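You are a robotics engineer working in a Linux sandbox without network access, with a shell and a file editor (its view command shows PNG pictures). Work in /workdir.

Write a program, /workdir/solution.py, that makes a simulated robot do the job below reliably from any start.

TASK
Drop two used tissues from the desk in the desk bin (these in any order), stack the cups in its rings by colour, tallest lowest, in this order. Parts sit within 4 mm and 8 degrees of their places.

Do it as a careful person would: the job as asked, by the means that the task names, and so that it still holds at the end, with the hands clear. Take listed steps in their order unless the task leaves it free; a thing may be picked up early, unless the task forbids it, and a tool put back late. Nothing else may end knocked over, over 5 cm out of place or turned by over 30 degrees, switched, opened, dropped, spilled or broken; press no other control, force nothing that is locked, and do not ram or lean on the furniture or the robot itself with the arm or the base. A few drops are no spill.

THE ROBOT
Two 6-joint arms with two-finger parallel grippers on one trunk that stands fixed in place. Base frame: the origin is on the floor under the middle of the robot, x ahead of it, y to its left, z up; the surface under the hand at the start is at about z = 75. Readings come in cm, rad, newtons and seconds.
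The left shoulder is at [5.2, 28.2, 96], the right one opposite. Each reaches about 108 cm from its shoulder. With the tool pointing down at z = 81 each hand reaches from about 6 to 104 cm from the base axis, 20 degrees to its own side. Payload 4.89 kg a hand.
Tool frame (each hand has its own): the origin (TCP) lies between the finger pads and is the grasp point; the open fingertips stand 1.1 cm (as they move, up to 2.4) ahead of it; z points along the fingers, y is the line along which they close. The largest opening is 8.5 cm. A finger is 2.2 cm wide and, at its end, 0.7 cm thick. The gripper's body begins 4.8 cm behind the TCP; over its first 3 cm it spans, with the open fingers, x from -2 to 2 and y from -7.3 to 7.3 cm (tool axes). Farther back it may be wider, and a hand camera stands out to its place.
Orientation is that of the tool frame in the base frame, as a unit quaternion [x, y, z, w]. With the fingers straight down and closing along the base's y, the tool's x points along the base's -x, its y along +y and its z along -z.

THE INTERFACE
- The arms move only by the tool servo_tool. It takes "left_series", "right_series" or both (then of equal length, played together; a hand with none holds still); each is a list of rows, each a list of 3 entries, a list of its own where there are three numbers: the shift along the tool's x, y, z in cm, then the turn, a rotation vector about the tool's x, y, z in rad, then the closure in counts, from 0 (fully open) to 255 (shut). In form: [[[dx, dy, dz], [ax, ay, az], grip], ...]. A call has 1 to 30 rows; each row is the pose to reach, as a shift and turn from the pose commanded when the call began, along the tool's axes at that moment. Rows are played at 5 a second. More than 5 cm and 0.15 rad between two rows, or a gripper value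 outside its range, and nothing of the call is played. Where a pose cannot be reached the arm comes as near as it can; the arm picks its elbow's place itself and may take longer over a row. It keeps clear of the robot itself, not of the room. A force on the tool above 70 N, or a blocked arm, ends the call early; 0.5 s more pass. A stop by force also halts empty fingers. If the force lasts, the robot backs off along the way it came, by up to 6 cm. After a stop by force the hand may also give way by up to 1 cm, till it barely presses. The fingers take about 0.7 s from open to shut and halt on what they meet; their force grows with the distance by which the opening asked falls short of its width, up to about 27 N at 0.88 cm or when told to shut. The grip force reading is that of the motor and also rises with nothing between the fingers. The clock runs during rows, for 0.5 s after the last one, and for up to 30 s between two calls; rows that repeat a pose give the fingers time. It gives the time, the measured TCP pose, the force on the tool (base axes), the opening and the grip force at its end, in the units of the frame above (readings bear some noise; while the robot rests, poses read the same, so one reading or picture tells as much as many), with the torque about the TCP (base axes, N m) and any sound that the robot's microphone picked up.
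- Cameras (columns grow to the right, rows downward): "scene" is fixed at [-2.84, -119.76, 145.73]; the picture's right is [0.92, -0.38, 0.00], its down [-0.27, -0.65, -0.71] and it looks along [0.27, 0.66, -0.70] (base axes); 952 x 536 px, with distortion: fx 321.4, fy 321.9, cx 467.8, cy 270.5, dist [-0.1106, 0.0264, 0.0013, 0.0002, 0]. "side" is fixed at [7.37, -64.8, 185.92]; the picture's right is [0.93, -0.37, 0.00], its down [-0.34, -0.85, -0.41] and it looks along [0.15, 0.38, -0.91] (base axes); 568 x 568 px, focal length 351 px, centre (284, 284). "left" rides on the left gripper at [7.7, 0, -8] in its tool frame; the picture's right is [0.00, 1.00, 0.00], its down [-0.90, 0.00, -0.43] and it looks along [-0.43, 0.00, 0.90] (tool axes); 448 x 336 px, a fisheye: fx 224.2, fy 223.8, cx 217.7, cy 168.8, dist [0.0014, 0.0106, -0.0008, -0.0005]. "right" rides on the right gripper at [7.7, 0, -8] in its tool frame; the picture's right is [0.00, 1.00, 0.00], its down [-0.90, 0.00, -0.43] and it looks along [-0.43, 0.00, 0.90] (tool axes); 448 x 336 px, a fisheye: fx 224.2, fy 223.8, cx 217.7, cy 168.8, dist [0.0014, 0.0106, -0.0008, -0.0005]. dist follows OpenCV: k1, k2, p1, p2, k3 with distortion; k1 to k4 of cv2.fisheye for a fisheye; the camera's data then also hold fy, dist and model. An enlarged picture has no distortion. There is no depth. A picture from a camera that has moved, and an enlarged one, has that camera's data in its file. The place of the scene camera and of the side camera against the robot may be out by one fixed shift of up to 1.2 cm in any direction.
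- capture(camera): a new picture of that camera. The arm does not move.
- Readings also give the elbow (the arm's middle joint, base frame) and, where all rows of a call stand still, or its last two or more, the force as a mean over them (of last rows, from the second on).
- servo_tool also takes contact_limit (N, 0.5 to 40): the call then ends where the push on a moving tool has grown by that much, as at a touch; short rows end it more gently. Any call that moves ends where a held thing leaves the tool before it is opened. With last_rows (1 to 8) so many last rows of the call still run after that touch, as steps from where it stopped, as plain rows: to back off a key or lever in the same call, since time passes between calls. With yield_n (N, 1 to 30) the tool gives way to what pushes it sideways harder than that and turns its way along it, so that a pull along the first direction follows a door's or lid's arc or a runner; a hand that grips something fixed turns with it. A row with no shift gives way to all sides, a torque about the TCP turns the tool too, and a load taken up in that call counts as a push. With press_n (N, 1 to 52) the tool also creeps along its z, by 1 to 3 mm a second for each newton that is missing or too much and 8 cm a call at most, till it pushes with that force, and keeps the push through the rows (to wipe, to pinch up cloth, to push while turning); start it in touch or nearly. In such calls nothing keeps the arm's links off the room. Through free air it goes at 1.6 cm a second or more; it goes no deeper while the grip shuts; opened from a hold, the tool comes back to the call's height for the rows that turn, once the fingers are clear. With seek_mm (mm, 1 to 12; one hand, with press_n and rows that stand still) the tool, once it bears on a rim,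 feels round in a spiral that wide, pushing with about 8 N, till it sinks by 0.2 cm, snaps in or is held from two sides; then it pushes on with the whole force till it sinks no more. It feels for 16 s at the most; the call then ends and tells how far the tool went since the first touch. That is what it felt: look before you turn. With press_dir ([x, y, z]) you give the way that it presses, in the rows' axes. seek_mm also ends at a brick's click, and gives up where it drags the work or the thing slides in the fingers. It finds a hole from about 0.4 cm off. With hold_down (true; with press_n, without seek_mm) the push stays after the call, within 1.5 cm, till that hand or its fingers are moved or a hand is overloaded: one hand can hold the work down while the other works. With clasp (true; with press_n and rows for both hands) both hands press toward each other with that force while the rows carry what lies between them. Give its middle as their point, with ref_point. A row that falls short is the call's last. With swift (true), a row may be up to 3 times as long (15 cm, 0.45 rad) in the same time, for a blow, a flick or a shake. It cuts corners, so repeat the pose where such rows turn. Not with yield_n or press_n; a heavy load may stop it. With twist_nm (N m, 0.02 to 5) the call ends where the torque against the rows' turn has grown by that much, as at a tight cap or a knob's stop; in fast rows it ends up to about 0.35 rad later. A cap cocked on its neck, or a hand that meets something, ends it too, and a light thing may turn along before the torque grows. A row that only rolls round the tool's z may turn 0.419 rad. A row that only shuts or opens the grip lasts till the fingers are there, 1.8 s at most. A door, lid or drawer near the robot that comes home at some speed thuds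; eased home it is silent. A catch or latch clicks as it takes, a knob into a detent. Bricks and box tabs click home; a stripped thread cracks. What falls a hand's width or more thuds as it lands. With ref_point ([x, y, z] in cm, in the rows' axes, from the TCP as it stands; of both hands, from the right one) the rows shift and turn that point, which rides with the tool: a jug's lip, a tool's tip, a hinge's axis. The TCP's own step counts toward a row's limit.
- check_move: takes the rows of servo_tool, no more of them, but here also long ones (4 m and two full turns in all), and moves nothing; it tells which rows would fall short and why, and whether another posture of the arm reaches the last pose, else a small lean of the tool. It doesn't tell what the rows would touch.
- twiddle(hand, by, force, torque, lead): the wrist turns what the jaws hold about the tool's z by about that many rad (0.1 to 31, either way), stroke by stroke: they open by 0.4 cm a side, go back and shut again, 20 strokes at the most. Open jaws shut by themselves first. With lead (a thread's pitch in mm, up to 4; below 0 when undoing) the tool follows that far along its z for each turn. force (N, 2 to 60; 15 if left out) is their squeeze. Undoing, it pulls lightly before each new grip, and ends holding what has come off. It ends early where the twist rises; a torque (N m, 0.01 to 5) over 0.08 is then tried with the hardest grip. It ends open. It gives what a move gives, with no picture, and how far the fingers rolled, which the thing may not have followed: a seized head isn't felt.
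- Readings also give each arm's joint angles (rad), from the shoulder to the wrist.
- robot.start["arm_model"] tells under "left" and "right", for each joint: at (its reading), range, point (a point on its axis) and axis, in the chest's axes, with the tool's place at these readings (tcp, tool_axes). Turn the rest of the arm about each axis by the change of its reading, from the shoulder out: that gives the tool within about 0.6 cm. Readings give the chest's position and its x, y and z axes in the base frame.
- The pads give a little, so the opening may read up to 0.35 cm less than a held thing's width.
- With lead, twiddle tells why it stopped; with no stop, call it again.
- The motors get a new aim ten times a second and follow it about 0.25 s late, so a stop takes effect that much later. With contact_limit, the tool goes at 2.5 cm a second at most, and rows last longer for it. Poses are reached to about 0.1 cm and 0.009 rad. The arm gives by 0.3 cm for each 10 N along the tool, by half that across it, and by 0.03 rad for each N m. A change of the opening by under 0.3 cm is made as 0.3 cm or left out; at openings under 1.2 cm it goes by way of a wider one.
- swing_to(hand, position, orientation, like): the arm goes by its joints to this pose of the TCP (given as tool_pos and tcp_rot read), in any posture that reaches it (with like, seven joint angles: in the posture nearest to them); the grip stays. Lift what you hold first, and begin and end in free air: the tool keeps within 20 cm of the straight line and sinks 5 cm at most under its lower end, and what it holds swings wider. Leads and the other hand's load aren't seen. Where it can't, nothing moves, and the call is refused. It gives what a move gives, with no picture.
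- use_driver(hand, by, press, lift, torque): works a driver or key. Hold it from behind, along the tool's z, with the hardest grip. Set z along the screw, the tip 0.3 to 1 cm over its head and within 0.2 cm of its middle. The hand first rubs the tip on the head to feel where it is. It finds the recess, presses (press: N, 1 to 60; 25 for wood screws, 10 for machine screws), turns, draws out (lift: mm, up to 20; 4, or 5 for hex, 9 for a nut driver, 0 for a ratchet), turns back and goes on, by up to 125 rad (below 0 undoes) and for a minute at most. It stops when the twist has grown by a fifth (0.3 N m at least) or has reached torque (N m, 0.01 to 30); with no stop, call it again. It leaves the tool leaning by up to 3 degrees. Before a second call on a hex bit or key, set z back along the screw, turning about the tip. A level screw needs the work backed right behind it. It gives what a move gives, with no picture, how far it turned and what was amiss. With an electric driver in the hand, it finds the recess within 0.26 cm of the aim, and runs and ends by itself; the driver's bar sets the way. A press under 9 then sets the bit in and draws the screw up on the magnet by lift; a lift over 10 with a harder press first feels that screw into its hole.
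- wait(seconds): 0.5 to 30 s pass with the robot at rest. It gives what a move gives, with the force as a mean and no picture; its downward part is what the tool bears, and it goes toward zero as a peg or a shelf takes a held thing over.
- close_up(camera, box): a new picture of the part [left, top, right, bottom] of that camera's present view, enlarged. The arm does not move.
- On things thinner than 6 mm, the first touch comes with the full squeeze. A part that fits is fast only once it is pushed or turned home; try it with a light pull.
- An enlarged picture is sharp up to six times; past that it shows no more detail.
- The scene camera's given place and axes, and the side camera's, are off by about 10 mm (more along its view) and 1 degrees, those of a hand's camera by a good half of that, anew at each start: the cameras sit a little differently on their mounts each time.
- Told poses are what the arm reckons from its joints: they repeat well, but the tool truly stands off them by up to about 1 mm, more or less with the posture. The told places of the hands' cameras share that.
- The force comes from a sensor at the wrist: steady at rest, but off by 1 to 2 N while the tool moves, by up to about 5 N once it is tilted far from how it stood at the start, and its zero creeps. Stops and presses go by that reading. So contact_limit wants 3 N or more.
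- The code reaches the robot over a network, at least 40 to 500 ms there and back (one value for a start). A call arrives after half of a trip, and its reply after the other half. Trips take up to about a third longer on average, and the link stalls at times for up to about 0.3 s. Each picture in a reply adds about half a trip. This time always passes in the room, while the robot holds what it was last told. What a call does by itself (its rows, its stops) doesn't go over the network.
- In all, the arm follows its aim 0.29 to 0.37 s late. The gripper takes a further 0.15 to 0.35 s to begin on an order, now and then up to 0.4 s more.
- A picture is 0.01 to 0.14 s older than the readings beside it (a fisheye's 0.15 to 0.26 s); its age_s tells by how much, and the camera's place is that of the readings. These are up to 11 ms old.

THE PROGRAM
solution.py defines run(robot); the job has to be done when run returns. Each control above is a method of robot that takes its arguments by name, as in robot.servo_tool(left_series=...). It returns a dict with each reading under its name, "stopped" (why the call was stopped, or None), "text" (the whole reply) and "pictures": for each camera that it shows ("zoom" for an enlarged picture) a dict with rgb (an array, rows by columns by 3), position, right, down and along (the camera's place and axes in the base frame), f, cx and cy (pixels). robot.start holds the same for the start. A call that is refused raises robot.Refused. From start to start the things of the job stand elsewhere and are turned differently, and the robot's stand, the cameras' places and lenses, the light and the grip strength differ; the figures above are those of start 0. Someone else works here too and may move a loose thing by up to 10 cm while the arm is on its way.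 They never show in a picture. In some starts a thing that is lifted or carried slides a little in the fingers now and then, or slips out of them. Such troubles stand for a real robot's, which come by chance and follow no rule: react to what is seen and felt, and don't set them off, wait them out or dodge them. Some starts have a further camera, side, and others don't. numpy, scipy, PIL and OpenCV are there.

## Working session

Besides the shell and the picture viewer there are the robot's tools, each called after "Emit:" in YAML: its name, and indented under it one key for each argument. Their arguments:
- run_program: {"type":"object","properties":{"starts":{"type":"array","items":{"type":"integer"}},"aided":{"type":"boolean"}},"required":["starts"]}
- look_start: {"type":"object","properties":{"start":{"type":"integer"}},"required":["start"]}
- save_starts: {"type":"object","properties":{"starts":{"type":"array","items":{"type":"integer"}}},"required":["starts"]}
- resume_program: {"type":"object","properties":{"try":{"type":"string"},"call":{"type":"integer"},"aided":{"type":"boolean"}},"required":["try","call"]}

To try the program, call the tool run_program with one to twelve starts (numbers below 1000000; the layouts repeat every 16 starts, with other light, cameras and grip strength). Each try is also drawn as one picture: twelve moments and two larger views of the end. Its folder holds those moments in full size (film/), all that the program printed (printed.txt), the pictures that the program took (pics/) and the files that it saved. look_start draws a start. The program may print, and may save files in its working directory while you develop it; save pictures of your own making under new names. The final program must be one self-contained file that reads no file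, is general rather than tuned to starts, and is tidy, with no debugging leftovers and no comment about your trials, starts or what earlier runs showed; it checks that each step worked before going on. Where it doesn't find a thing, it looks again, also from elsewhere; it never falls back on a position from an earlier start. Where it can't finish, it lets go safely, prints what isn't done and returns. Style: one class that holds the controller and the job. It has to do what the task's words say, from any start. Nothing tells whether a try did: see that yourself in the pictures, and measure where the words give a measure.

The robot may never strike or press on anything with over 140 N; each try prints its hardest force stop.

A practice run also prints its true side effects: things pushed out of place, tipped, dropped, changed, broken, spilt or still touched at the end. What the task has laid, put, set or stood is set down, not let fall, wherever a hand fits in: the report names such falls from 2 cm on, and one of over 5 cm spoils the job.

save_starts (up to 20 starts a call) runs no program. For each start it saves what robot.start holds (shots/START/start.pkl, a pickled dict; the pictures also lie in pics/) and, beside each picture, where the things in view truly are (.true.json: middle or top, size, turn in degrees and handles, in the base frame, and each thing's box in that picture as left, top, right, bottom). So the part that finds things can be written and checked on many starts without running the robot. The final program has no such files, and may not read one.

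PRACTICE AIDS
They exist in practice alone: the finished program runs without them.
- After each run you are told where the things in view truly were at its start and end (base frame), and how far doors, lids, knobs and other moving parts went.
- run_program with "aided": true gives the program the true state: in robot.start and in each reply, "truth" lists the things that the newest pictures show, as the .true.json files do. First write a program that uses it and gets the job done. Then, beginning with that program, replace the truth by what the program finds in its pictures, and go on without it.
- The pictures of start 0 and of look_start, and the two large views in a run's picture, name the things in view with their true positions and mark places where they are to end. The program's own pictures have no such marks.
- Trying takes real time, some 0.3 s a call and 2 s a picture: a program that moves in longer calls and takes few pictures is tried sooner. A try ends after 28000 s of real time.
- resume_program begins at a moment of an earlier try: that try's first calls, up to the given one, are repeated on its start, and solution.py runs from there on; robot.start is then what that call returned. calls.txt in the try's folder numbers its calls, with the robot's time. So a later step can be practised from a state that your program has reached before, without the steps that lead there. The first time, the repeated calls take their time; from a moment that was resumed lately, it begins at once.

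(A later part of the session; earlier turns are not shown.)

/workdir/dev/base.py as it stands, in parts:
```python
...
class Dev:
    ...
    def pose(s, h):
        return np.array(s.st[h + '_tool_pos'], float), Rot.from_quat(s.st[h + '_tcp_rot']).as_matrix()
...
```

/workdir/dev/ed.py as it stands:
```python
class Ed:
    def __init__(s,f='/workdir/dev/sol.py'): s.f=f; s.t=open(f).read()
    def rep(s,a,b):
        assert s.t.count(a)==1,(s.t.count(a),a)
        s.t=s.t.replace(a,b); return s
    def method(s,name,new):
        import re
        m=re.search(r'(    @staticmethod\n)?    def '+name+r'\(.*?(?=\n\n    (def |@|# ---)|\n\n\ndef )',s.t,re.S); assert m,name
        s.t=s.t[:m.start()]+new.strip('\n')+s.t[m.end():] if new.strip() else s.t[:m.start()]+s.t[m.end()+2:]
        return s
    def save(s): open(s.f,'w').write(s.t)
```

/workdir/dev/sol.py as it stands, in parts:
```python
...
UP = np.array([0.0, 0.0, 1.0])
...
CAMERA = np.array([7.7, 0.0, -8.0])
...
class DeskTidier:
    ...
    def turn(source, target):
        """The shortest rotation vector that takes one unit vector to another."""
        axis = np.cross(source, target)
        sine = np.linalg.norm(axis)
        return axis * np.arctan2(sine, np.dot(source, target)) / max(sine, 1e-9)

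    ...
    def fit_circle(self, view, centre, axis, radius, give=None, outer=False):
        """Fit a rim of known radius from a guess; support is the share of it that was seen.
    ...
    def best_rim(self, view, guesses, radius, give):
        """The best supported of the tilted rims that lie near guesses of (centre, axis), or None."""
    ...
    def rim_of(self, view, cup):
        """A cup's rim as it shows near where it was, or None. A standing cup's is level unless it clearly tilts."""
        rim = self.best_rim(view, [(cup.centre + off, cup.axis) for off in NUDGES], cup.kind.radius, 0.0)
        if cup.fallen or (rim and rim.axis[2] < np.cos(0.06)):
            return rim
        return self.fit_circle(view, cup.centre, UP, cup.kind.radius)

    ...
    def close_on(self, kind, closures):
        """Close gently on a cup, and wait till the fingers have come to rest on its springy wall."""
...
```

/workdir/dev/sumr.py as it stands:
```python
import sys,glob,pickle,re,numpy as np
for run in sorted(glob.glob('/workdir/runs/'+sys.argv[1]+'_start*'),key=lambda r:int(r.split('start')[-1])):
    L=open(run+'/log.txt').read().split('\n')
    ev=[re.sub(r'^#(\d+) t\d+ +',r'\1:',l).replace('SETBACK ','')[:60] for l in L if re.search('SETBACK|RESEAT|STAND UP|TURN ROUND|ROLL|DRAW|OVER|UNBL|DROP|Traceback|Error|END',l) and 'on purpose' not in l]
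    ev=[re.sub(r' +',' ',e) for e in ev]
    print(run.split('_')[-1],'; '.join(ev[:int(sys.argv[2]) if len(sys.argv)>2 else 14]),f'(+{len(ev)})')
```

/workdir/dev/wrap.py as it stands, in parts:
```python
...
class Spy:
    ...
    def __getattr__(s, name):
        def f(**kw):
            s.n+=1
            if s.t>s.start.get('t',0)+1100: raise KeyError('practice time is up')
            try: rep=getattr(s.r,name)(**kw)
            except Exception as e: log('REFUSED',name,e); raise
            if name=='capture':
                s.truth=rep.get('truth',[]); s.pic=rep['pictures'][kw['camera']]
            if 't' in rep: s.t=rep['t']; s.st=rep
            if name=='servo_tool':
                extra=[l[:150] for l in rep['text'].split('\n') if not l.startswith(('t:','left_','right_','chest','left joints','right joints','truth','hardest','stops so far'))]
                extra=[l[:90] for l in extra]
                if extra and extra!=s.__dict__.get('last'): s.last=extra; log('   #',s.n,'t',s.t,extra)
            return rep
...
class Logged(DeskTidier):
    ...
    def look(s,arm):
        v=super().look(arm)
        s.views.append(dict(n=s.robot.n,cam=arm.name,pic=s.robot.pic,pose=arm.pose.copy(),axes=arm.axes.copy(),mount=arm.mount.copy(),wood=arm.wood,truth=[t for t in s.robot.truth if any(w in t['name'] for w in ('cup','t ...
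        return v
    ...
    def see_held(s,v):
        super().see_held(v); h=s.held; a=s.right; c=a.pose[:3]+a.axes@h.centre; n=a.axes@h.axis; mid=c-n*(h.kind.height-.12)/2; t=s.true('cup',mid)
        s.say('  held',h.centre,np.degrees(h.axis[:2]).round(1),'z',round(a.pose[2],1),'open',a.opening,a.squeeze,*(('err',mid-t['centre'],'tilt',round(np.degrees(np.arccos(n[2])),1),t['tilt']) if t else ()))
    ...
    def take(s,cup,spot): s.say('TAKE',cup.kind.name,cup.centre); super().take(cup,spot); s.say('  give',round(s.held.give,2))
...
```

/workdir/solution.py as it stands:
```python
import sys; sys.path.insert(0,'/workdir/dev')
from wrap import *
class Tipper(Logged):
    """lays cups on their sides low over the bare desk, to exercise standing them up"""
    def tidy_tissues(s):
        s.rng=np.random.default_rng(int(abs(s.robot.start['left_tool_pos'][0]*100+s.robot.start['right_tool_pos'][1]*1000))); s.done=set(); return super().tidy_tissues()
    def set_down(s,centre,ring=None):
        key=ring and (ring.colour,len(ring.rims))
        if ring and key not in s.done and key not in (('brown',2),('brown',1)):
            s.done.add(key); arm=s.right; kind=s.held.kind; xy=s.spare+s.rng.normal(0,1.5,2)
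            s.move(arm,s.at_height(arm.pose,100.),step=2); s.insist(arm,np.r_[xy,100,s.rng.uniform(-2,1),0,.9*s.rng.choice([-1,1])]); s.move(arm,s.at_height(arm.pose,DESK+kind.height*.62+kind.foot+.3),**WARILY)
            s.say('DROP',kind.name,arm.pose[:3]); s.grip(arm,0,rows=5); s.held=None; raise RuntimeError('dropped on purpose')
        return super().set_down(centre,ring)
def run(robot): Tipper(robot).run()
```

```bash
cd /workdir/dev; cat > e.py <<'E'
from ed import Ed
e=Ed()
e.method('rim_of','''    def rim_of(self, view, cup):
        """A cup's rim as it shows near where it was, or None. A standing cup's is level unless it clearly tilts."""
        if cup.fallen:
            return self.fit_circle(view, cup.centre, cup.axis, cup.kind.radius)
        rim = self.best_rim(view, [(cup.centre, cup.axis)], cup.kind.radius, 0.0)
        return rim if rim and rim.axis[2] < np.cos(0.06) else self.fit_circle(view, cup.centre, UP, cup.kind.radius)
''')
e.rep("NUDGES = np.vstack([np.zeros(3), 0.6 * np.eye(3), -0.6 * np.eye(3)])\n","")
e.method('take','''    def take(self, cup, home):
        """Take hold of the cup between the fingers; home is where it may be stood on the desk.

        How far the fingers bend a standing cup's rim in is found here, while it is still where it was seen.
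        """
        arm, kind = self.right, cup.kind
        self.close_on(kind, kind.by_wall if cup.fallen else kind.by_rim)
        self.cups = [other for other in self.cups if other is not cup]
        self.held = Record(kind=kind, centre=(cup.centre - arm.pose[:3]) @ arm.axes, axis=cup.axis @ arm.axes,
                           give=0.42, home=home)
        if cup.fallen:
            return
        view, misses = self.look(arm), {0.25: 1.0}
        for give in np.arange(0.1, 0.41, 0.02):
            rim = self.fit_circle(view, cup.centre, cup.axis, kind.radius, give)
            if rim:
                foot = rim.centre - cup.centre - kind.height * (rim.axis - cup.axis)
                misses[give] = abs(foot @ np.cross(cup.axis, arm.axes[:, 1]))
        self.held.give = min(misses, key=misses.get)
        self.see_held(view)
''')
e.rep('''        """Measure the held cup's rim in the tool frame; a cup that is gone is a setback."""''',
'''        """Measure the held cup's rim in the tool frame; a cup that is gone is a setback.

        A rim that faces the camera does not show its tilt, so it is taken to sit as it did.
        """''')
e.rep('''        shift, tip = (rim.centre''','''        if min(held.axis @ CAMERA, rim.axis @ arm.axes @ CAMERA) > 0.91 * np.linalg.norm(CAMERA):
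            return
        shift, tip = (rim.centre''')
e.rep('''        pose = np.r_[centre, yaw, self.turn(self.held.axis, -UP)[:2]]
''','''        pose = np.r_[centre, yaw, self.turn(self.held.axis, -UP)[:2]]
        if np.linalg.norm(pose[4:]) > 1.1:
            raise RuntimeError(f'the {self.held.kind.name} has turned too far in the fingers')
''')
e.rep("-0.3 < np.arctan2(x, -z) < 1.06","-0.3 < np.arctan2(x, -z) < 0.92")
e.save()
E
python3 e.py; sed -i 's/+1100: raise/+1900: raise/' wrap.py; sed -i 's/; return super().tidy_tissues()/; return True/' ../solution.py
```

```text
(no output)
```

Emit:
run_program:
  starts: [57,59,60,61,62]
  aided: true

```text
start 57: the program ran to its end; ended at 1602 s after 821 calls; force stops 0; side effects: none; picture: runs/042_start57/film.png
truly, at the start (base frame, cm): used tissue middle [37.9, 31.3, 76.1], its own corners [[29.7, 39.1, 75.0], [33.8, 29.2, 77.0], [44.5, 24.6, 78.5], [42.5, 34.7, 78.3]], 69% lying open; desk bin middle [44.5, 5.3, 79.8], turned 23.0 degrees; used tissue middle [39.0, 49.4, 76.1], its own corners [[33.3, 53.0, 79.3], [32.9, 42.5, 75.2], [46.3, 43.8, 78.4], [46.3, 57.1, 75.0]], 75% lying open; tall used paper cup middle [46.6, -16.7, 80.8], turned 10.0 degrees; short used paper cup middle [30.9, -30.9, 79.8], turned 77.0 degrees; used coffee cup middle [36.6, -15.5, 78.0], turned -106.0 degrees; used coffee cup middle [47.7, -26.7, 78.0], turned -106.0 degrees; used coffee cup middle [40.3, -41.1, 78.0], turned -87.0 degrees; large notebook cover middle [57.4, 29.1, 75.5], turned to -0.0 degrees (shut 0.0, open 175.0); bottle cap middle [75.5, -28.7, 94.0], turned -90.0 degrees; earbud case lid middle [76.4, 28.0, 77.1], turned to -0.0 degrees (shut 0.0, open 105.0); ctrl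 key middle [76.8, 20.2, 76.6], slid to -0.0 (shut 0.0, open 0.1); wet wipe middle [77.8, 46.1, 80.4], its own corners [[71.5, 41.7, 80.3], [70.7, 48.7, 80.7], [84.2, 50.1, 80.7], [84.9, 43.1, 80.3]], 36% lying open
truly, at the end (base frame, cm): used tissue middle [37.9, 31.3, 76.1], its own corners [[29.7, 39.1, 75.0], [33.8, 29.2, 77.0], [44.5, 24.6, 78.5], [42.5, 34.7, 78.3]], 69% lying open; desk bin middle [44.6, 5.2, 79.8], turned 22.0 degrees; used tissue middle [39.0, 49.4, 76.1], its own corners [[33.3, 53.0, 79.3], [32.9, 42.5, 75.2], [46.3, 43.8, 78.4], [46.3, 57.1, 75.0]], 75% lying open; tall used paper cup middle [52.7, 14.0, 81.8], turned -139.0 degrees; short used paper cup middle [52.7, 14.0, 85.5], turned -27.0 degrees; used coffee cup middle [56.4, 4.7, 79.0], turned -169.0 degrees; used coffee cup middle [56.4, 4.7, 81.4], turned -34.0 degrees; used coffee cup middle [56.4, 4.7, 83.6], turned -103.0 degrees; click pad middle [71.8, 7.4, 76.6], slid to -0.0 (shut 0.0, open 0.1); space key middle [76.9, 7.5, 76.6], slid to -0.0 (shut 0.0, open 0.1); bottle cap middle [75.5, -28.7, 94.0], turned -90.0 degrees; second alt key middle [77.0, 0.7, 76.6], slid to -0.0 (shut 0.0, open 0.1); back arrow key middle [77.0, -1.3, 76.6], slid to -0.0 (shut 0.0, open 0.1); letter m key middle [78.7, 4.9, 76.6], slid to -0.0 (shut 0.0, open 0.1); laptop lid middle [94.2, 7.0, 86.5], turned to 115.5 degrees (shut 0.0, open 115.0); laptop middle [78.3, 6.8, 75.9], turned -89.0 degrees
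truly, parts that move: large notebook cover turns from 0 (shut) to 175 (open) degrees: -0 at the start, -0 to -0 on the way, -0 at the end; earbud case lid turns from 0 (shut) to 105 (open) degrees: -0 at the start, -0 to -0 on the way, -0 at the end; ctrl key slides from 0 (shut) to 1 (open) mm: -0 at the start, -0 to -0 on the way, -0 at the end; click pad slides from 0 (shut) to 1 (open) mm: -0 at the start, -0 to -0 on the way, -0 at the end; space key slides from 0 (shut) to 1 (open) mm: -0 at the start, -0 to -0 on the way, -0 at the end; shift key slides from 0 (shut) to 1 (open) mm: -0 at the start, -0 to -0 on the way, -0 at the end; caps key slides from 0 (shut) to 1 (open) mm: -0 at the start, -0 to -0 on the way, -0 at the end; alt key slides from 0 (shut) to 1 (open) mm: -0 at the start, -0 to -0 on the way, -0 at the end
Done.

start 59: the program ran to its end; ended at 1115 s after 593 calls; force stops 0; side effects: none; picture: runs/042_start59/film.png
truly, at the start (base frame, cm): used tissue middle [49.0, 39.4, 76.1], its own corners [[43.3, 43.0, 79.3], [43.0, 32.5, 75.2], [56.3, 33.8, 78.4], [56.3, 47.1, 75.0]], 75% lying open; desk bin middle [48.5, 0.3, 79.6], turned -92.0 degrees; used tissue middle [47.6, 22.3, 76.7], its own corners [[39.4, 29.7, 75.0], [43.0, 20.9, 77.2], [53.2, 15.5, 78.1], [51.9, 25.0, 78.3]], 61% lying open; tall used paper cup middle [62.6, -23.8, 80.8], turned -161.0 degrees; short used paper cup middle [42.2, -40.4, 79.8], turned -174.0 degrees; used coffee cup middle [45.3, -29.0, 78.0], turned -112.0 degrees; used coffee cup middle [57.2, -37.5, 78.0], turned -107.0 degrees; used coffee cup middle [53.9, -52.6, 78.0], turned -108.0 degrees; large notebook middle [72.5, 17.1, 75.2], turned -118.0 degrees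; large notebook cover middle [73.7, 17.3, 75.5], turned to -0.0 degrees (shut 0.0, open 175.0); earbud case lid middle [86.4, 18.0, 77.1], turned to -0.0 degrees (shut 0.0, open 105.0); wet wipe middle [87.8, 36.1, 80.4], its own corners [[81.5, 31.7, 80.3], [80.8, 38.7, 80.7], [94.2, 40.1, 80.7], [94.9, 33.1, 80.3]], 36% lying open; earbud case middle [86.5, 18.0, 75.7], turned -78.0 degrees; ctrl key middle [86.8, 10.1, 76.6], slid to -0.0 (shut 0.0, open 0.1); wipes lid middle [87.2, 42.0, 82.5], turned to 170.0 degrees (shut 0.0, open 150.0); wet wipes pack middle [87.8, 36.1, 78.5], turned -84.0 degrees
truly, at the end (base frame, cm): used tissue middle [49.0, 39.4, 76.1], its own corners [[43.3, 43.0, 79.3], [43.0, 32.5, 75.2], [56.3, 33.8, 78.4], [56.3, 47.1, 75.0]], 75% lying open; desk bin middle [48.5, 0.3, 79.6], turned -92.0 degrees; used tissue middle [47.6, 22.3, 76.7], its own corners [[39.4, 29.7, 75.0], [43.0, 20.9, 77.2], [53.2, 15.5, 78.1], [51.9, 25.0, 78.3]], 61% lying open; tall used paper cup middle [52.8, -11.0, 81.6], turned -137.0 degrees; short used paper cup middle [52.8, -11.0, 85.1], turned 88.0 degrees; used coffee cup middle [43.1, -10.5, 81.0], turned -101.0 degrees; used coffee cup middle [43.1, -10.5, 78.8], turned -168.0 degrees; used coffee cup middle [43.1, -10.5, 83.3], turned -61.0 degrees
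truly, parts that move: large notebook cover turns from 0 (shut) to 175 (open) degrees: -0 at the start, -0 to -0 on the way, -0 at the end; earbud case lid turns from 0 (shut) to 105 (open) degrees: -0 at the start, -0 to -0 on the way, -0 at the end; ctrl key slides from 0 (shut) to 1 (open) mm: -0 at the start, -0 to -0 on the way, -0 at the end; wipes lid turns from 0 (shut) to 150 (open) degrees: 170 at the start, 170 to 170 on the way, 170 at the end; forward arrow key slides from 0 (shut) to 1 (open) mm: -0 at the start, -0 to -0 on the way, -0 at the end; down arrow key slides from 0 (shut) to 1 (open) mm: -0 at the start, -0 to -0 on the way, -0 at the end; end key slides from 0 (shut) to 1 (open) mm: -0 at the start, -0 to -0 on the way, -0 at the end; click pad slides from 0 (shut) to 1 (open) mm: -0 at the start, -0 to -0 on the way, -0 at the end
Done.

start 60: the program ran to its end; ended at 970 s after 502 calls; force stops 0; side effects: none; picture: runs/042_start60/film.png
truly, at the start (base frame, cm): used tissue middle [39.0, 49.4, 76.1], its own corners [[33.3, 53.0, 79.3], [33.0, 42.5, 75.2], [46.3, 43.8, 78.4], [46.3, 57.1, 75.0]], 75% lying open; desk bin middle [37.4, 4.2, 79.6], turned 101.0 degrees; used tissue middle [37.9, 31.3, 76.1], its own corners [[29.7, 39.1, 75.0], [33.8, 29.2, 77.0], [44.5, 24.6, 78.5], [42.5, 34.7, 78.3]], 69% lying open; tall used paper cup middle [47.8, -19.1, 80.8], turned -100.0 degrees; short used paper cup middle [30.8, -27.6, 79.8], turned -108.0 degrees; used coffee cup middle [36.3, -18.0, 78.0], turned -89.0 degrees; used coffee cup middle [52.0, -29.4, 78.0], turned -67.0 degrees; used coffee cup middle [43.2, -37.9, 78.0], turned -90.0 degrees; bottle cap middle [75.5, -28.7, 94.0], turned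 -90.0 degrees; drinking bottle middle [75.5, -28.5, 84.5], turned -90.0 degrees; large notebook middle [62.5, 27.1, 75.2], turned -118.0 degrees; large notebook cover middle [63.7, 27.3, 75.5], turned to -0.0 degrees (shut 0.0, open 175.0); sticky note middle [65.0, -59.0, 106.0], turned 180.0 degrees; charging plug middle [56.5, -36.9, 75.4], turned 90.0 degrees; sticky note middle [77.0, -59.0, 108.0], turned 180.0 degrees; earbud case lid middle [76.4, 28.0, 77.1], turned to -0.0 degrees (shut 0.0, open 105.0)
truly, at the end (base frame, cm): used tissue middle [39.0, 49.4, 76.1], its own corners [[33.3, 53.0, 79.3], [33.0, 42.5, 75.2], [46.3, 43.8, 78.4], [46.3, 57.1, 75.0]], 75% lying open; desk bin middle [37.4, 4.2, 79.6], turned 101.0 degrees; used tissue middle [35.2, 26.9, 76.0], its own corners [[26.3, 34.0, 75.0], [31.0, 23.1, 78.1], [41.0, 22.6, 77.9], [39.7, 30.7, 78.3]], 72% lying open; tall used paper cup middle [30.2, 14.0, 81.6], turned 69.0 degrees; short used paper cup middle [30.2, 14.0, 85.2], turned 159.0 degrees; used coffee cup middle [40.3, 16.0, 78.8], turned 115.0 degrees; used coffee cup middle [40.3, 16.0, 81.0], turned 2.0 degrees; used coffee cup middle [40.3, 16.0, 83.2], turned -110.0 degrees; large notebook middle [62.5, 27.1, 75.2], turned -118.0 degrees; large notebook cover middle [63.7, 27.3, 75.5], turned to -0.0 degrees (shut 0.0, open 175.0)
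truly, parts that move: large notebook cover turns from 0 (shut) to 175 (open) degrees: -0 at the start, -0 to -0 on the way, -0 at the end; earbud case lid turns from 0 (shut) to 105 (open) degrees: -0 at the start, -0 to -0 on the way, -0 at the end; forward arrow key slides from 0 (shut) to 1 (open) mm: -0 at the start, -0 to -0 on the way, -0 at the end; down arrow key slides from 0 (shut) to 1 (open) mm: -0 at the start, -0 to -0 on the way, -0 at the end; up arrow key slides from 0 (shut) to 1 (open) mm: -0 at the start, -0 to -0 on the way, -0 at the end; click pad slides from 0 (shut) to 1 (open) mm: -0 at the start, -0 to -0 on the way, -0 at the end; fn key slides from 0 (shut) to 1 (open) mm: -0 at the start, -0 to -0 on the way, -0 at the end; ctrl key slides from 0 (shut) to 1 (open) mm: -0 at the start, -0 to -0 on the way, -0 at the end
Done.

start 61: the program ran to its end; ended at 905 s after 492 calls; force stops 0; side effects: none; picture: runs/042_start61/film.png
truly, at the start (base frame, cm): used tissue middle [37.9, 36.3, 76.1], its own corners [[29.7, 44.1, 75.0], [33.8, 34.2, 77.0], [44.5, 29.6, 78.5], [42.5, 39.7, 78.3]], 69% lying open; desk bin middle [48.7, 12.9, 79.9], turned 13.0 degrees; used tissue middle [39.0, 54.4, 76.1], its own corners [[33.3, 58.0, 79.3], [33.0, 47.5, 75.2], [46.3, 48.8, 78.4], [46.3, 62.1, 75.0]], 75% lying open; tall used paper cup middle [47.5, -8.0, 80.8], turned 76.0 degrees; short used paper cup middle [36.2, -23.7, 79.8], turned 169.0 degrees; used coffee cup middle [35.6, -8.7, 78.0], turned -85.0 degrees; used coffee cup middle [51.7, -23.7, 78.0], turned -67.0 degrees; used coffee cup middle [40.9, -34.5, 78.0], turned -79.0 degrees; wipes lid middle [77.2, 57.0, 82.5], turned to 170.0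 degrees (shut 0.0, open 150.0); wet wipe middle [77.8, 51.1, 80.4], its own corners [[71.5, 46.7, 80.3], [70.8, 53.7, 80.7], [84.2, 55.1, 80.7], [84.9, 48.1, 80.3]], 36% lying open; bottle cap middle [75.5, -23.7, 94.0], turned -90.0 degrees; large notebook cover middle [63.0, 31.7, 75.7], turned to 1.1 degrees (shut 0.0, open 175.0); wet wipes pack middle [77.8, 51.1, 78.5], turned -84.0 degrees; small notebook cover middle [76.3, 48.3, 75.4], turned to -0.0 degrees (shut 0.0, open 175.0); earbud case lid middle [76.4, 33.0, 77.1], turned to -0.0 degrees (shut 0.0, open 105.0)
truly, at the end (base frame, cm): used tissue middle [37.9, 36.3, 76.1], its own corners [[29.7, 44.1, 75.0], [33.8, 34.2, 77.0], [44.5, 29.6, 78.5], [42.5, 39.7, 78.3]], 69% lying open; desk bin middle [48.7, 12.9, 79.9], turned 13.0 degrees; used tissue middle [39.0, 54.4, 76.1], its own corners [[33.3, 58.0, 79.3], [33.0, 47.5, 75.2], [46.3, 48.8, 78.4], [46.3, 62.1, 75.0]], 75% lying open; tall used paper cup middle [58.1, 20.2, 81.9], turned 105.0 degrees; short used paper cup middle [58.1, 20.2, 85.6], turned -53.0 degrees; used coffee cup middle [60.6, 10.7, 79.2], turned 129.0 degrees; used coffee cup middle [60.6, 10.7, 81.4], turned -6.0 degrees; used coffee cup middle [60.6, 10.7, 83.7], turned -105.0 degrees; click pad middle [71.8, 12.3, 76.6], slid to -0.0 (shut 0.0, open 0.1); laptop lid middle [94.2, 12.0, 86.5], turned to 115.5 degrees (shut 0.0, open 115.0); space key middle [76.9, 12.5, 76.6], slid to -0.0 (shut 0.0, open 0.1); second alt key middle [77.0, 5.7, 76.6], slid to -0.0 (shut 0.0, open 0.1); letter m key middle [78.7, 9.9, 76.6], slid to -0.0 (shut 0.0, open 0.1); letter n key middle [78.7, 11.8, 76.6], slid to -0.0 (shut 0.0, open 0.1); back arrow key middle [77.0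, 3.7, 76.6], slid to -0.0 (shut 0.0, open 0.1); letter v key middle [78.7, 15.5, 76.6], slid to -0.0 (shut 0.0, open 0.1)
truly, parts that move: wipes lid turns from 0 (shut) to 150 (open) degrees: 170 at the start, 170 to 170 on the way, 170 at the end; large notebook cover turns from 0 (shut) to 175 (open) degrees: 1.1 at the start, 1 to 1.1 on the way, 1 at the end; small notebook cover turns from 0 (shut) to 175 (open) degrees: -0 at the start, -0 to -0 on the way, -0 at the end; earbud case lid turns from 0 (shut) to 105 (open) degrees: -0 at the start, -0 to -0 on the way, -0 at the end; click pad slides from 0 (shut) to 1 (open) mm: -0 at the start, -0 to -0 on the way, -0 at the end; shift key slides from 0 (shut) to 1 (open) mm: -0 at the start, -0 to -0 on the way, -0 at the end; space key slides from 0 (shut) to 1 (open) mm: -0 at the start, -0 to -0 on the way, -0 at the end; caps key slides from 0 (shut) to 1 (open) mm: -0 at the start, -0 to -0 on the way, -0 at the end
Done.

start 62: the program ran to its end; ended at 800 s after 452 calls; force stops 0; side effects: none; picture: runs/042_start62/film.png
truly, at the start (base frame, cm): used tissue middle [38.1, 32.2, 77.1], its own corners [[29.5, 39.0, 75.0], [34.5, 30.9, 77.7], [44.6, 25.1, 79.4], [43.2, 36.0, 79.2]], 61% lying open; desk bin middle [38.9, 12.7, 79.6], turned 77.0 degrees; used tissue middle [39.0, 49.4, 76.1], its own corners [[33.3, 53.0, 79.3], [32.9, 42.5, 75.2], [46.3, 43.8, 78.4], [46.3, 57.1, 75.0]], 75% lying open; tall used paper cup middle [50.4, -16.8, 80.8], turned 104.0 degrees; short used paper cup middle [39.0, -27.6, 79.8], turned 59.0 degrees; used coffee cup middle [40.0, -16.7, 78.0], turned -57.0 degrees; used coffee cup middle [50.2, -28.1, 78.0], turned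 -106.0 degrees; used coffee cup middle [44.5, -39.5, 78.0], turned -85.0 degrees; wipes lid middle [77.2, 52.0, 82.5], turned to 170.0 degrees (shut 0.0, open 150.0); wet wipe middle [77.8, 46.1, 80.4], its own corners [[71.5, 41.7, 80.3], [70.7, 48.7, 80.7], [84.2, 50.1, 80.7], [84.9, 43.1, 80.3]], 36% lying open; wet wipes pack middle [77.8, 46.2, 78.5], turned -84.0 degrees; large notebook cover middle [63.7, 27.3, 75.5], turned to -0.0 degrees (shut 0.0, open 175.0); large notebook middle [62.4, 27.2, 75.2], turned -118.0 degrees; small notebook cover middle [76.3, 43.3, 75.4], turned to -0.0 degrees (shut 0.0, open 175.0); small notebook middle [76.3, 43.3, 75.2], turned 39.0 degrees; earbud case lid middle [76.4, 28.0, 77.1], turned to -0.0 degrees (shut 0.0, open 105.0)
truly, at the end (base frame, cm): used tissue middle [37.8, 32.3, 77.0], its own corners [[28.8, 39.1, 75.0], [34.4, 30.6, 78.5], [44.6, 24.8, 79.1], [42.6, 36.5, 79.1]], 62% lying open; desk bin middle [38.9, 12.7, 79.6], turned 77.0 degrees; used tissue middle [39.0, 49.4, 76.1], its own corners [[33.3, 53.0, 79.3], [32.9, 42.5, 75.2], [46.3, 43.8, 78.4], [46.3, 57.1, 75.0]], 75% lying open; tall used paper cup middle [36.6, 24.5, 81.6], turned 171.0 degrees; short used paper cup middle [36.6, 24.5, 85.2], turned -9.0 degrees; used coffee cup middle [46.2, 22.3, 78.8], turned -146.0 degrees; used coffee cup middle [46.2, 22.3, 81.1], turned -34.0 degrees; used coffee cup middle [46.2, 22.3, 83.4], turned -33.0 degrees; large notebook middle [62.4, 27.2, 75.2], turned -118.0 degrees; large notebook cover middle [63.7, 27.3, 75.5], turned to -0.0 degrees (shut 0.0, open 175.0)
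truly, parts that move: wipes lid turns from 0 (shut) to 150 (open) degrees: 170 at the start, 170 to 170 on the way, 170 at the end; large notebook cover turns from 0 (shut) to 175 (open) degrees: -0 at the start, -0 to -0 on the way, -0 at the end; small notebook cover turns from 0 (shut) to 175 (open) degrees: -0 at the start, -0 to -0 on the way, -0 at the end; earbud case lid turns from 0 (shut) to 105 (open) degrees: -0 at the start, -0 to -0 on the way, -0 at the end; forward arrow key slides from 0 (shut) to 1 (open) mm: -0 at the start, -0 to -0 on the way, -0 at the end; down arrow key slides from 0 (shut) to 1 (open) mm: -0 at the start, -0 to -0 on the way, -0 at the end; end key slides from 0 (shut) to 1 (open) mm: -0 at the start, -0 to -0 on the way, -0 at the end; up arrow key slides from 0 (shut) to 1 (open) mm: -0 at the start, -0 to -0 on the way, -0 at the end
Done.
```

```bash
cd /workdir/dev; python3 sumr.py 042 30; grep -h "leant" ../runs/042*/log.txt | head
```

```text
start57 42:DROP tall cup [ 52.87 -23.22 84.98]; 73:STAND UP [59. -9.99]; 73:TURN ROUND [59. -9.99]; 108:STAND UP [ 53. -42.49]; 189:DROP short cup [ 57.67 -17.59 84.52]; 211:STAND UP [ 53. -43.49]; 211:TURN ROUND [ 53. -43.49]; 246:STAND UP [ 57. -13.99]; 307:RESEAT white [-0.05 -0.1 0.3 ]; 330:RESEAT white [-0.23 -0.03 0.39]; 371:DROP coffee cup [ 56.42 -13.75 81.23]; 392:STAND UP [ 53. -43.99]; 392:TURN ROUND [ 53. -43.99]; 429:STAND UP [ 56.5 -13.99]; 532:the coffee cup does not go down into its place; 589:the coffee cup does not go down into its place; 645:the coffee cup does not go down into its place; 692:RESEAT brown [0.04 0.09 0.68]; 715:RESEAT brown [-0.05 0.04 0.71]; 738:RESEAT brown [-0.02 0.18 0.57]; 761:RESEAT brown [-0.07 0.05 0.62]; 821:END cpu 132 (+22)
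start59 43:DROP tall cup [ 68.9 -41.09 88.12]; 64:STAND UP [ 66.01 -19.48]; 64:TURN ROUND [ 66.01 -19.48]; 99:STAND UP [ 68.01 -44.48]; 143:STAND UP [ 66.01 -18.98]; 143:TURN ROUND [ 66.01 -18.98]; 179:STAND UP [ 68.51 -42.98]; 270:DROP short cup [ 65.24 -24.08 83.83]; 292:STAND UP [ 68.51 -43.98]; 357:RESEAT white [ 0.02 -0. 0.53]; 382:RESEAT white [ 0.01 -0.03 0.6 ]; 429:DROP coffee cup [ 62.68 -23.09 81.24]; 450:STAND UP [ 68.51 -44.48]; 593:END cpu 97 (+14)
start60 32:the tall cup is no longer where it was; 62:DROP tall cup [59.31 -5.12 85.06]; 84:STAND UP [ 53. -44.04]; 167:DROP short cup [ 59.96 -15.83 83.87]; 188:STAND UP [ 53.5 -44.04]; 188:TURN ROUND [ 53.5 -44.04]; 223:STAND UP [ 58. -16.04]; 286:RESEAT white [-0.02 0. 0.46]; 328:DROP coffee cup [ 58.07 -14.46 81.21]; 349:STAND UP [ 39.5 -22.54]; 471:RESEAT brown [-0.12 0.05 0.23]; 502:END cpu 73 (+12)
start61 42:DROP tall cup [ 58.88 -15.48 85.01]; 63:STAND UP [ 52. -39.53]; 144:DROP short cup [57.64 -7.68 83.84]; 165:STAND UP [ 39. -21.53]; 165:TURN ROUND [ 39. -21.53]; 202:STAND UP [55. -8.53]; 267:RESEAT white [-0.24 -0.08 0.32]; 288:the fingers do not come to rest on the short cup; 318:DROP coffee cup [55.93 -8.53 81.27]; 339:STAND UP [ 39. -13.53]; 430:RESEAT brown [ 0.08 -0.09 0.38]; 492:END cpu 76 (+12)
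start62 43:DROP tall cup [56.5 -2.99 85.03]; 103:DROP short cup [57.25 -7.66 83.84]; 125:STAND UP [ 39. -29.43]; 208:DROP coffee cup [ 53.97 -13.33 81.29]; 229:STAND UP [ 39. -17.43]; 321:RESEAT brown [ 0.07 -0.01 0.24]; 344:RESEAT brown [-0.11 -0.09 0.25]; 367:RESEAT brown [-0.02 -0. 0.33]; 419:RESEAT brown [0.04 0.04 0.24]; 452:END cpu 62 (+10)
   # 189 t 396.8 ['the right wrist leant on something, up to 43 N']
   # 190 t 399.1 ['the right wrist leant on something, up to 41 N']
   # 191 t 400.8 ['the right wrist leant on something, up to 39 N']
   # 192 t 403.3 ['the right wrist leant on something, up to 38 N']
   # 71 t 137.7 ['the right forearm leant on something, up to 13 N']
```

```bash
cd /workdir; ls; ls dev; wc -l dev/sol.py; cat solution.py; ls runs | tail -20
```

```text
dev
pics
runs
shots
solution.py
start0
v
__pycache__
a_.py
aided.py
base.py
devsol.py
e.py
e1.py
e2.py
e3.py
e4.py
ed.py
lg.sh
mont.py
o1.py
o10.py
o11.py
o12.py
o13.py
o14.py
o15.py
o16.py
o2.py
o3.py
o4.py
o5.py
o6.py
o7.py
o8.py
o9.py
off.py
p1.py
p2.py
slips.py
sol.py
sol_012.py
sol_015.py
sol_024.py
sol_028.py
sol_029.py
sol_034.py
sol_041.py
steps.py
summ.py
sumr.py
t1.py
t2.py
t3.py
t4.py
t5.py
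t6.py
t7.py
t8.py
t9.py
vis.py
wrap.py
1393 dev/sol.py
import sys; sys.path.insert(0,'/workdir/dev')
from wrap import *
class Tipper(Logged):
    """lays cups on their sides low over the bare desk, to exercise standing them up"""
    def tidy_tissues(s):
        s.rng=np.random.default_rng(int(abs(s.robot.start['left_tool_pos'][0]*100+s.robot.start['right_tool_pos'][1]*1000))); s.done=set(); return True
    def set_down(s,centre,ring=None):
        key=ring and (ring.colour,len(ring.rims))
        if ring and key not in s.done and key not in (('brown',2),('brown',1)):
            s.done.add(key); arm=s.right; kind=s.held.kind; xy=s.spare+s.rng.normal(0,1.5,2)
            s.move(arm,s.at_height(arm.pose,100.),step=2); s.insist(arm,np.r_[xy,100,s.rng.uniform(-2,1),0,.9*s.rng.choice([-1,1])]); s.move(arm,s.at_height(arm.pose,DESK+kind.height*.62+kind.foot+.3),**WARILY)
            s.say('DROP',kind.name,arm.pose[:3]); s.grip(arm,0,rows=5); s.held=None; raise RuntimeError('dropped on purpose')
        return super().set_down(centre,ring)
def run(robot): Tipper(robot).run()
036_start51
036_start52
036_start53
036_start54
036_start55
036_start56
037_start52
038_start54
039_start52
040_start52
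041_start57
041_start58
041_start59
041_start60
041_start61
042_start57
042_start59
042_start60
042_start61
042_start62
```

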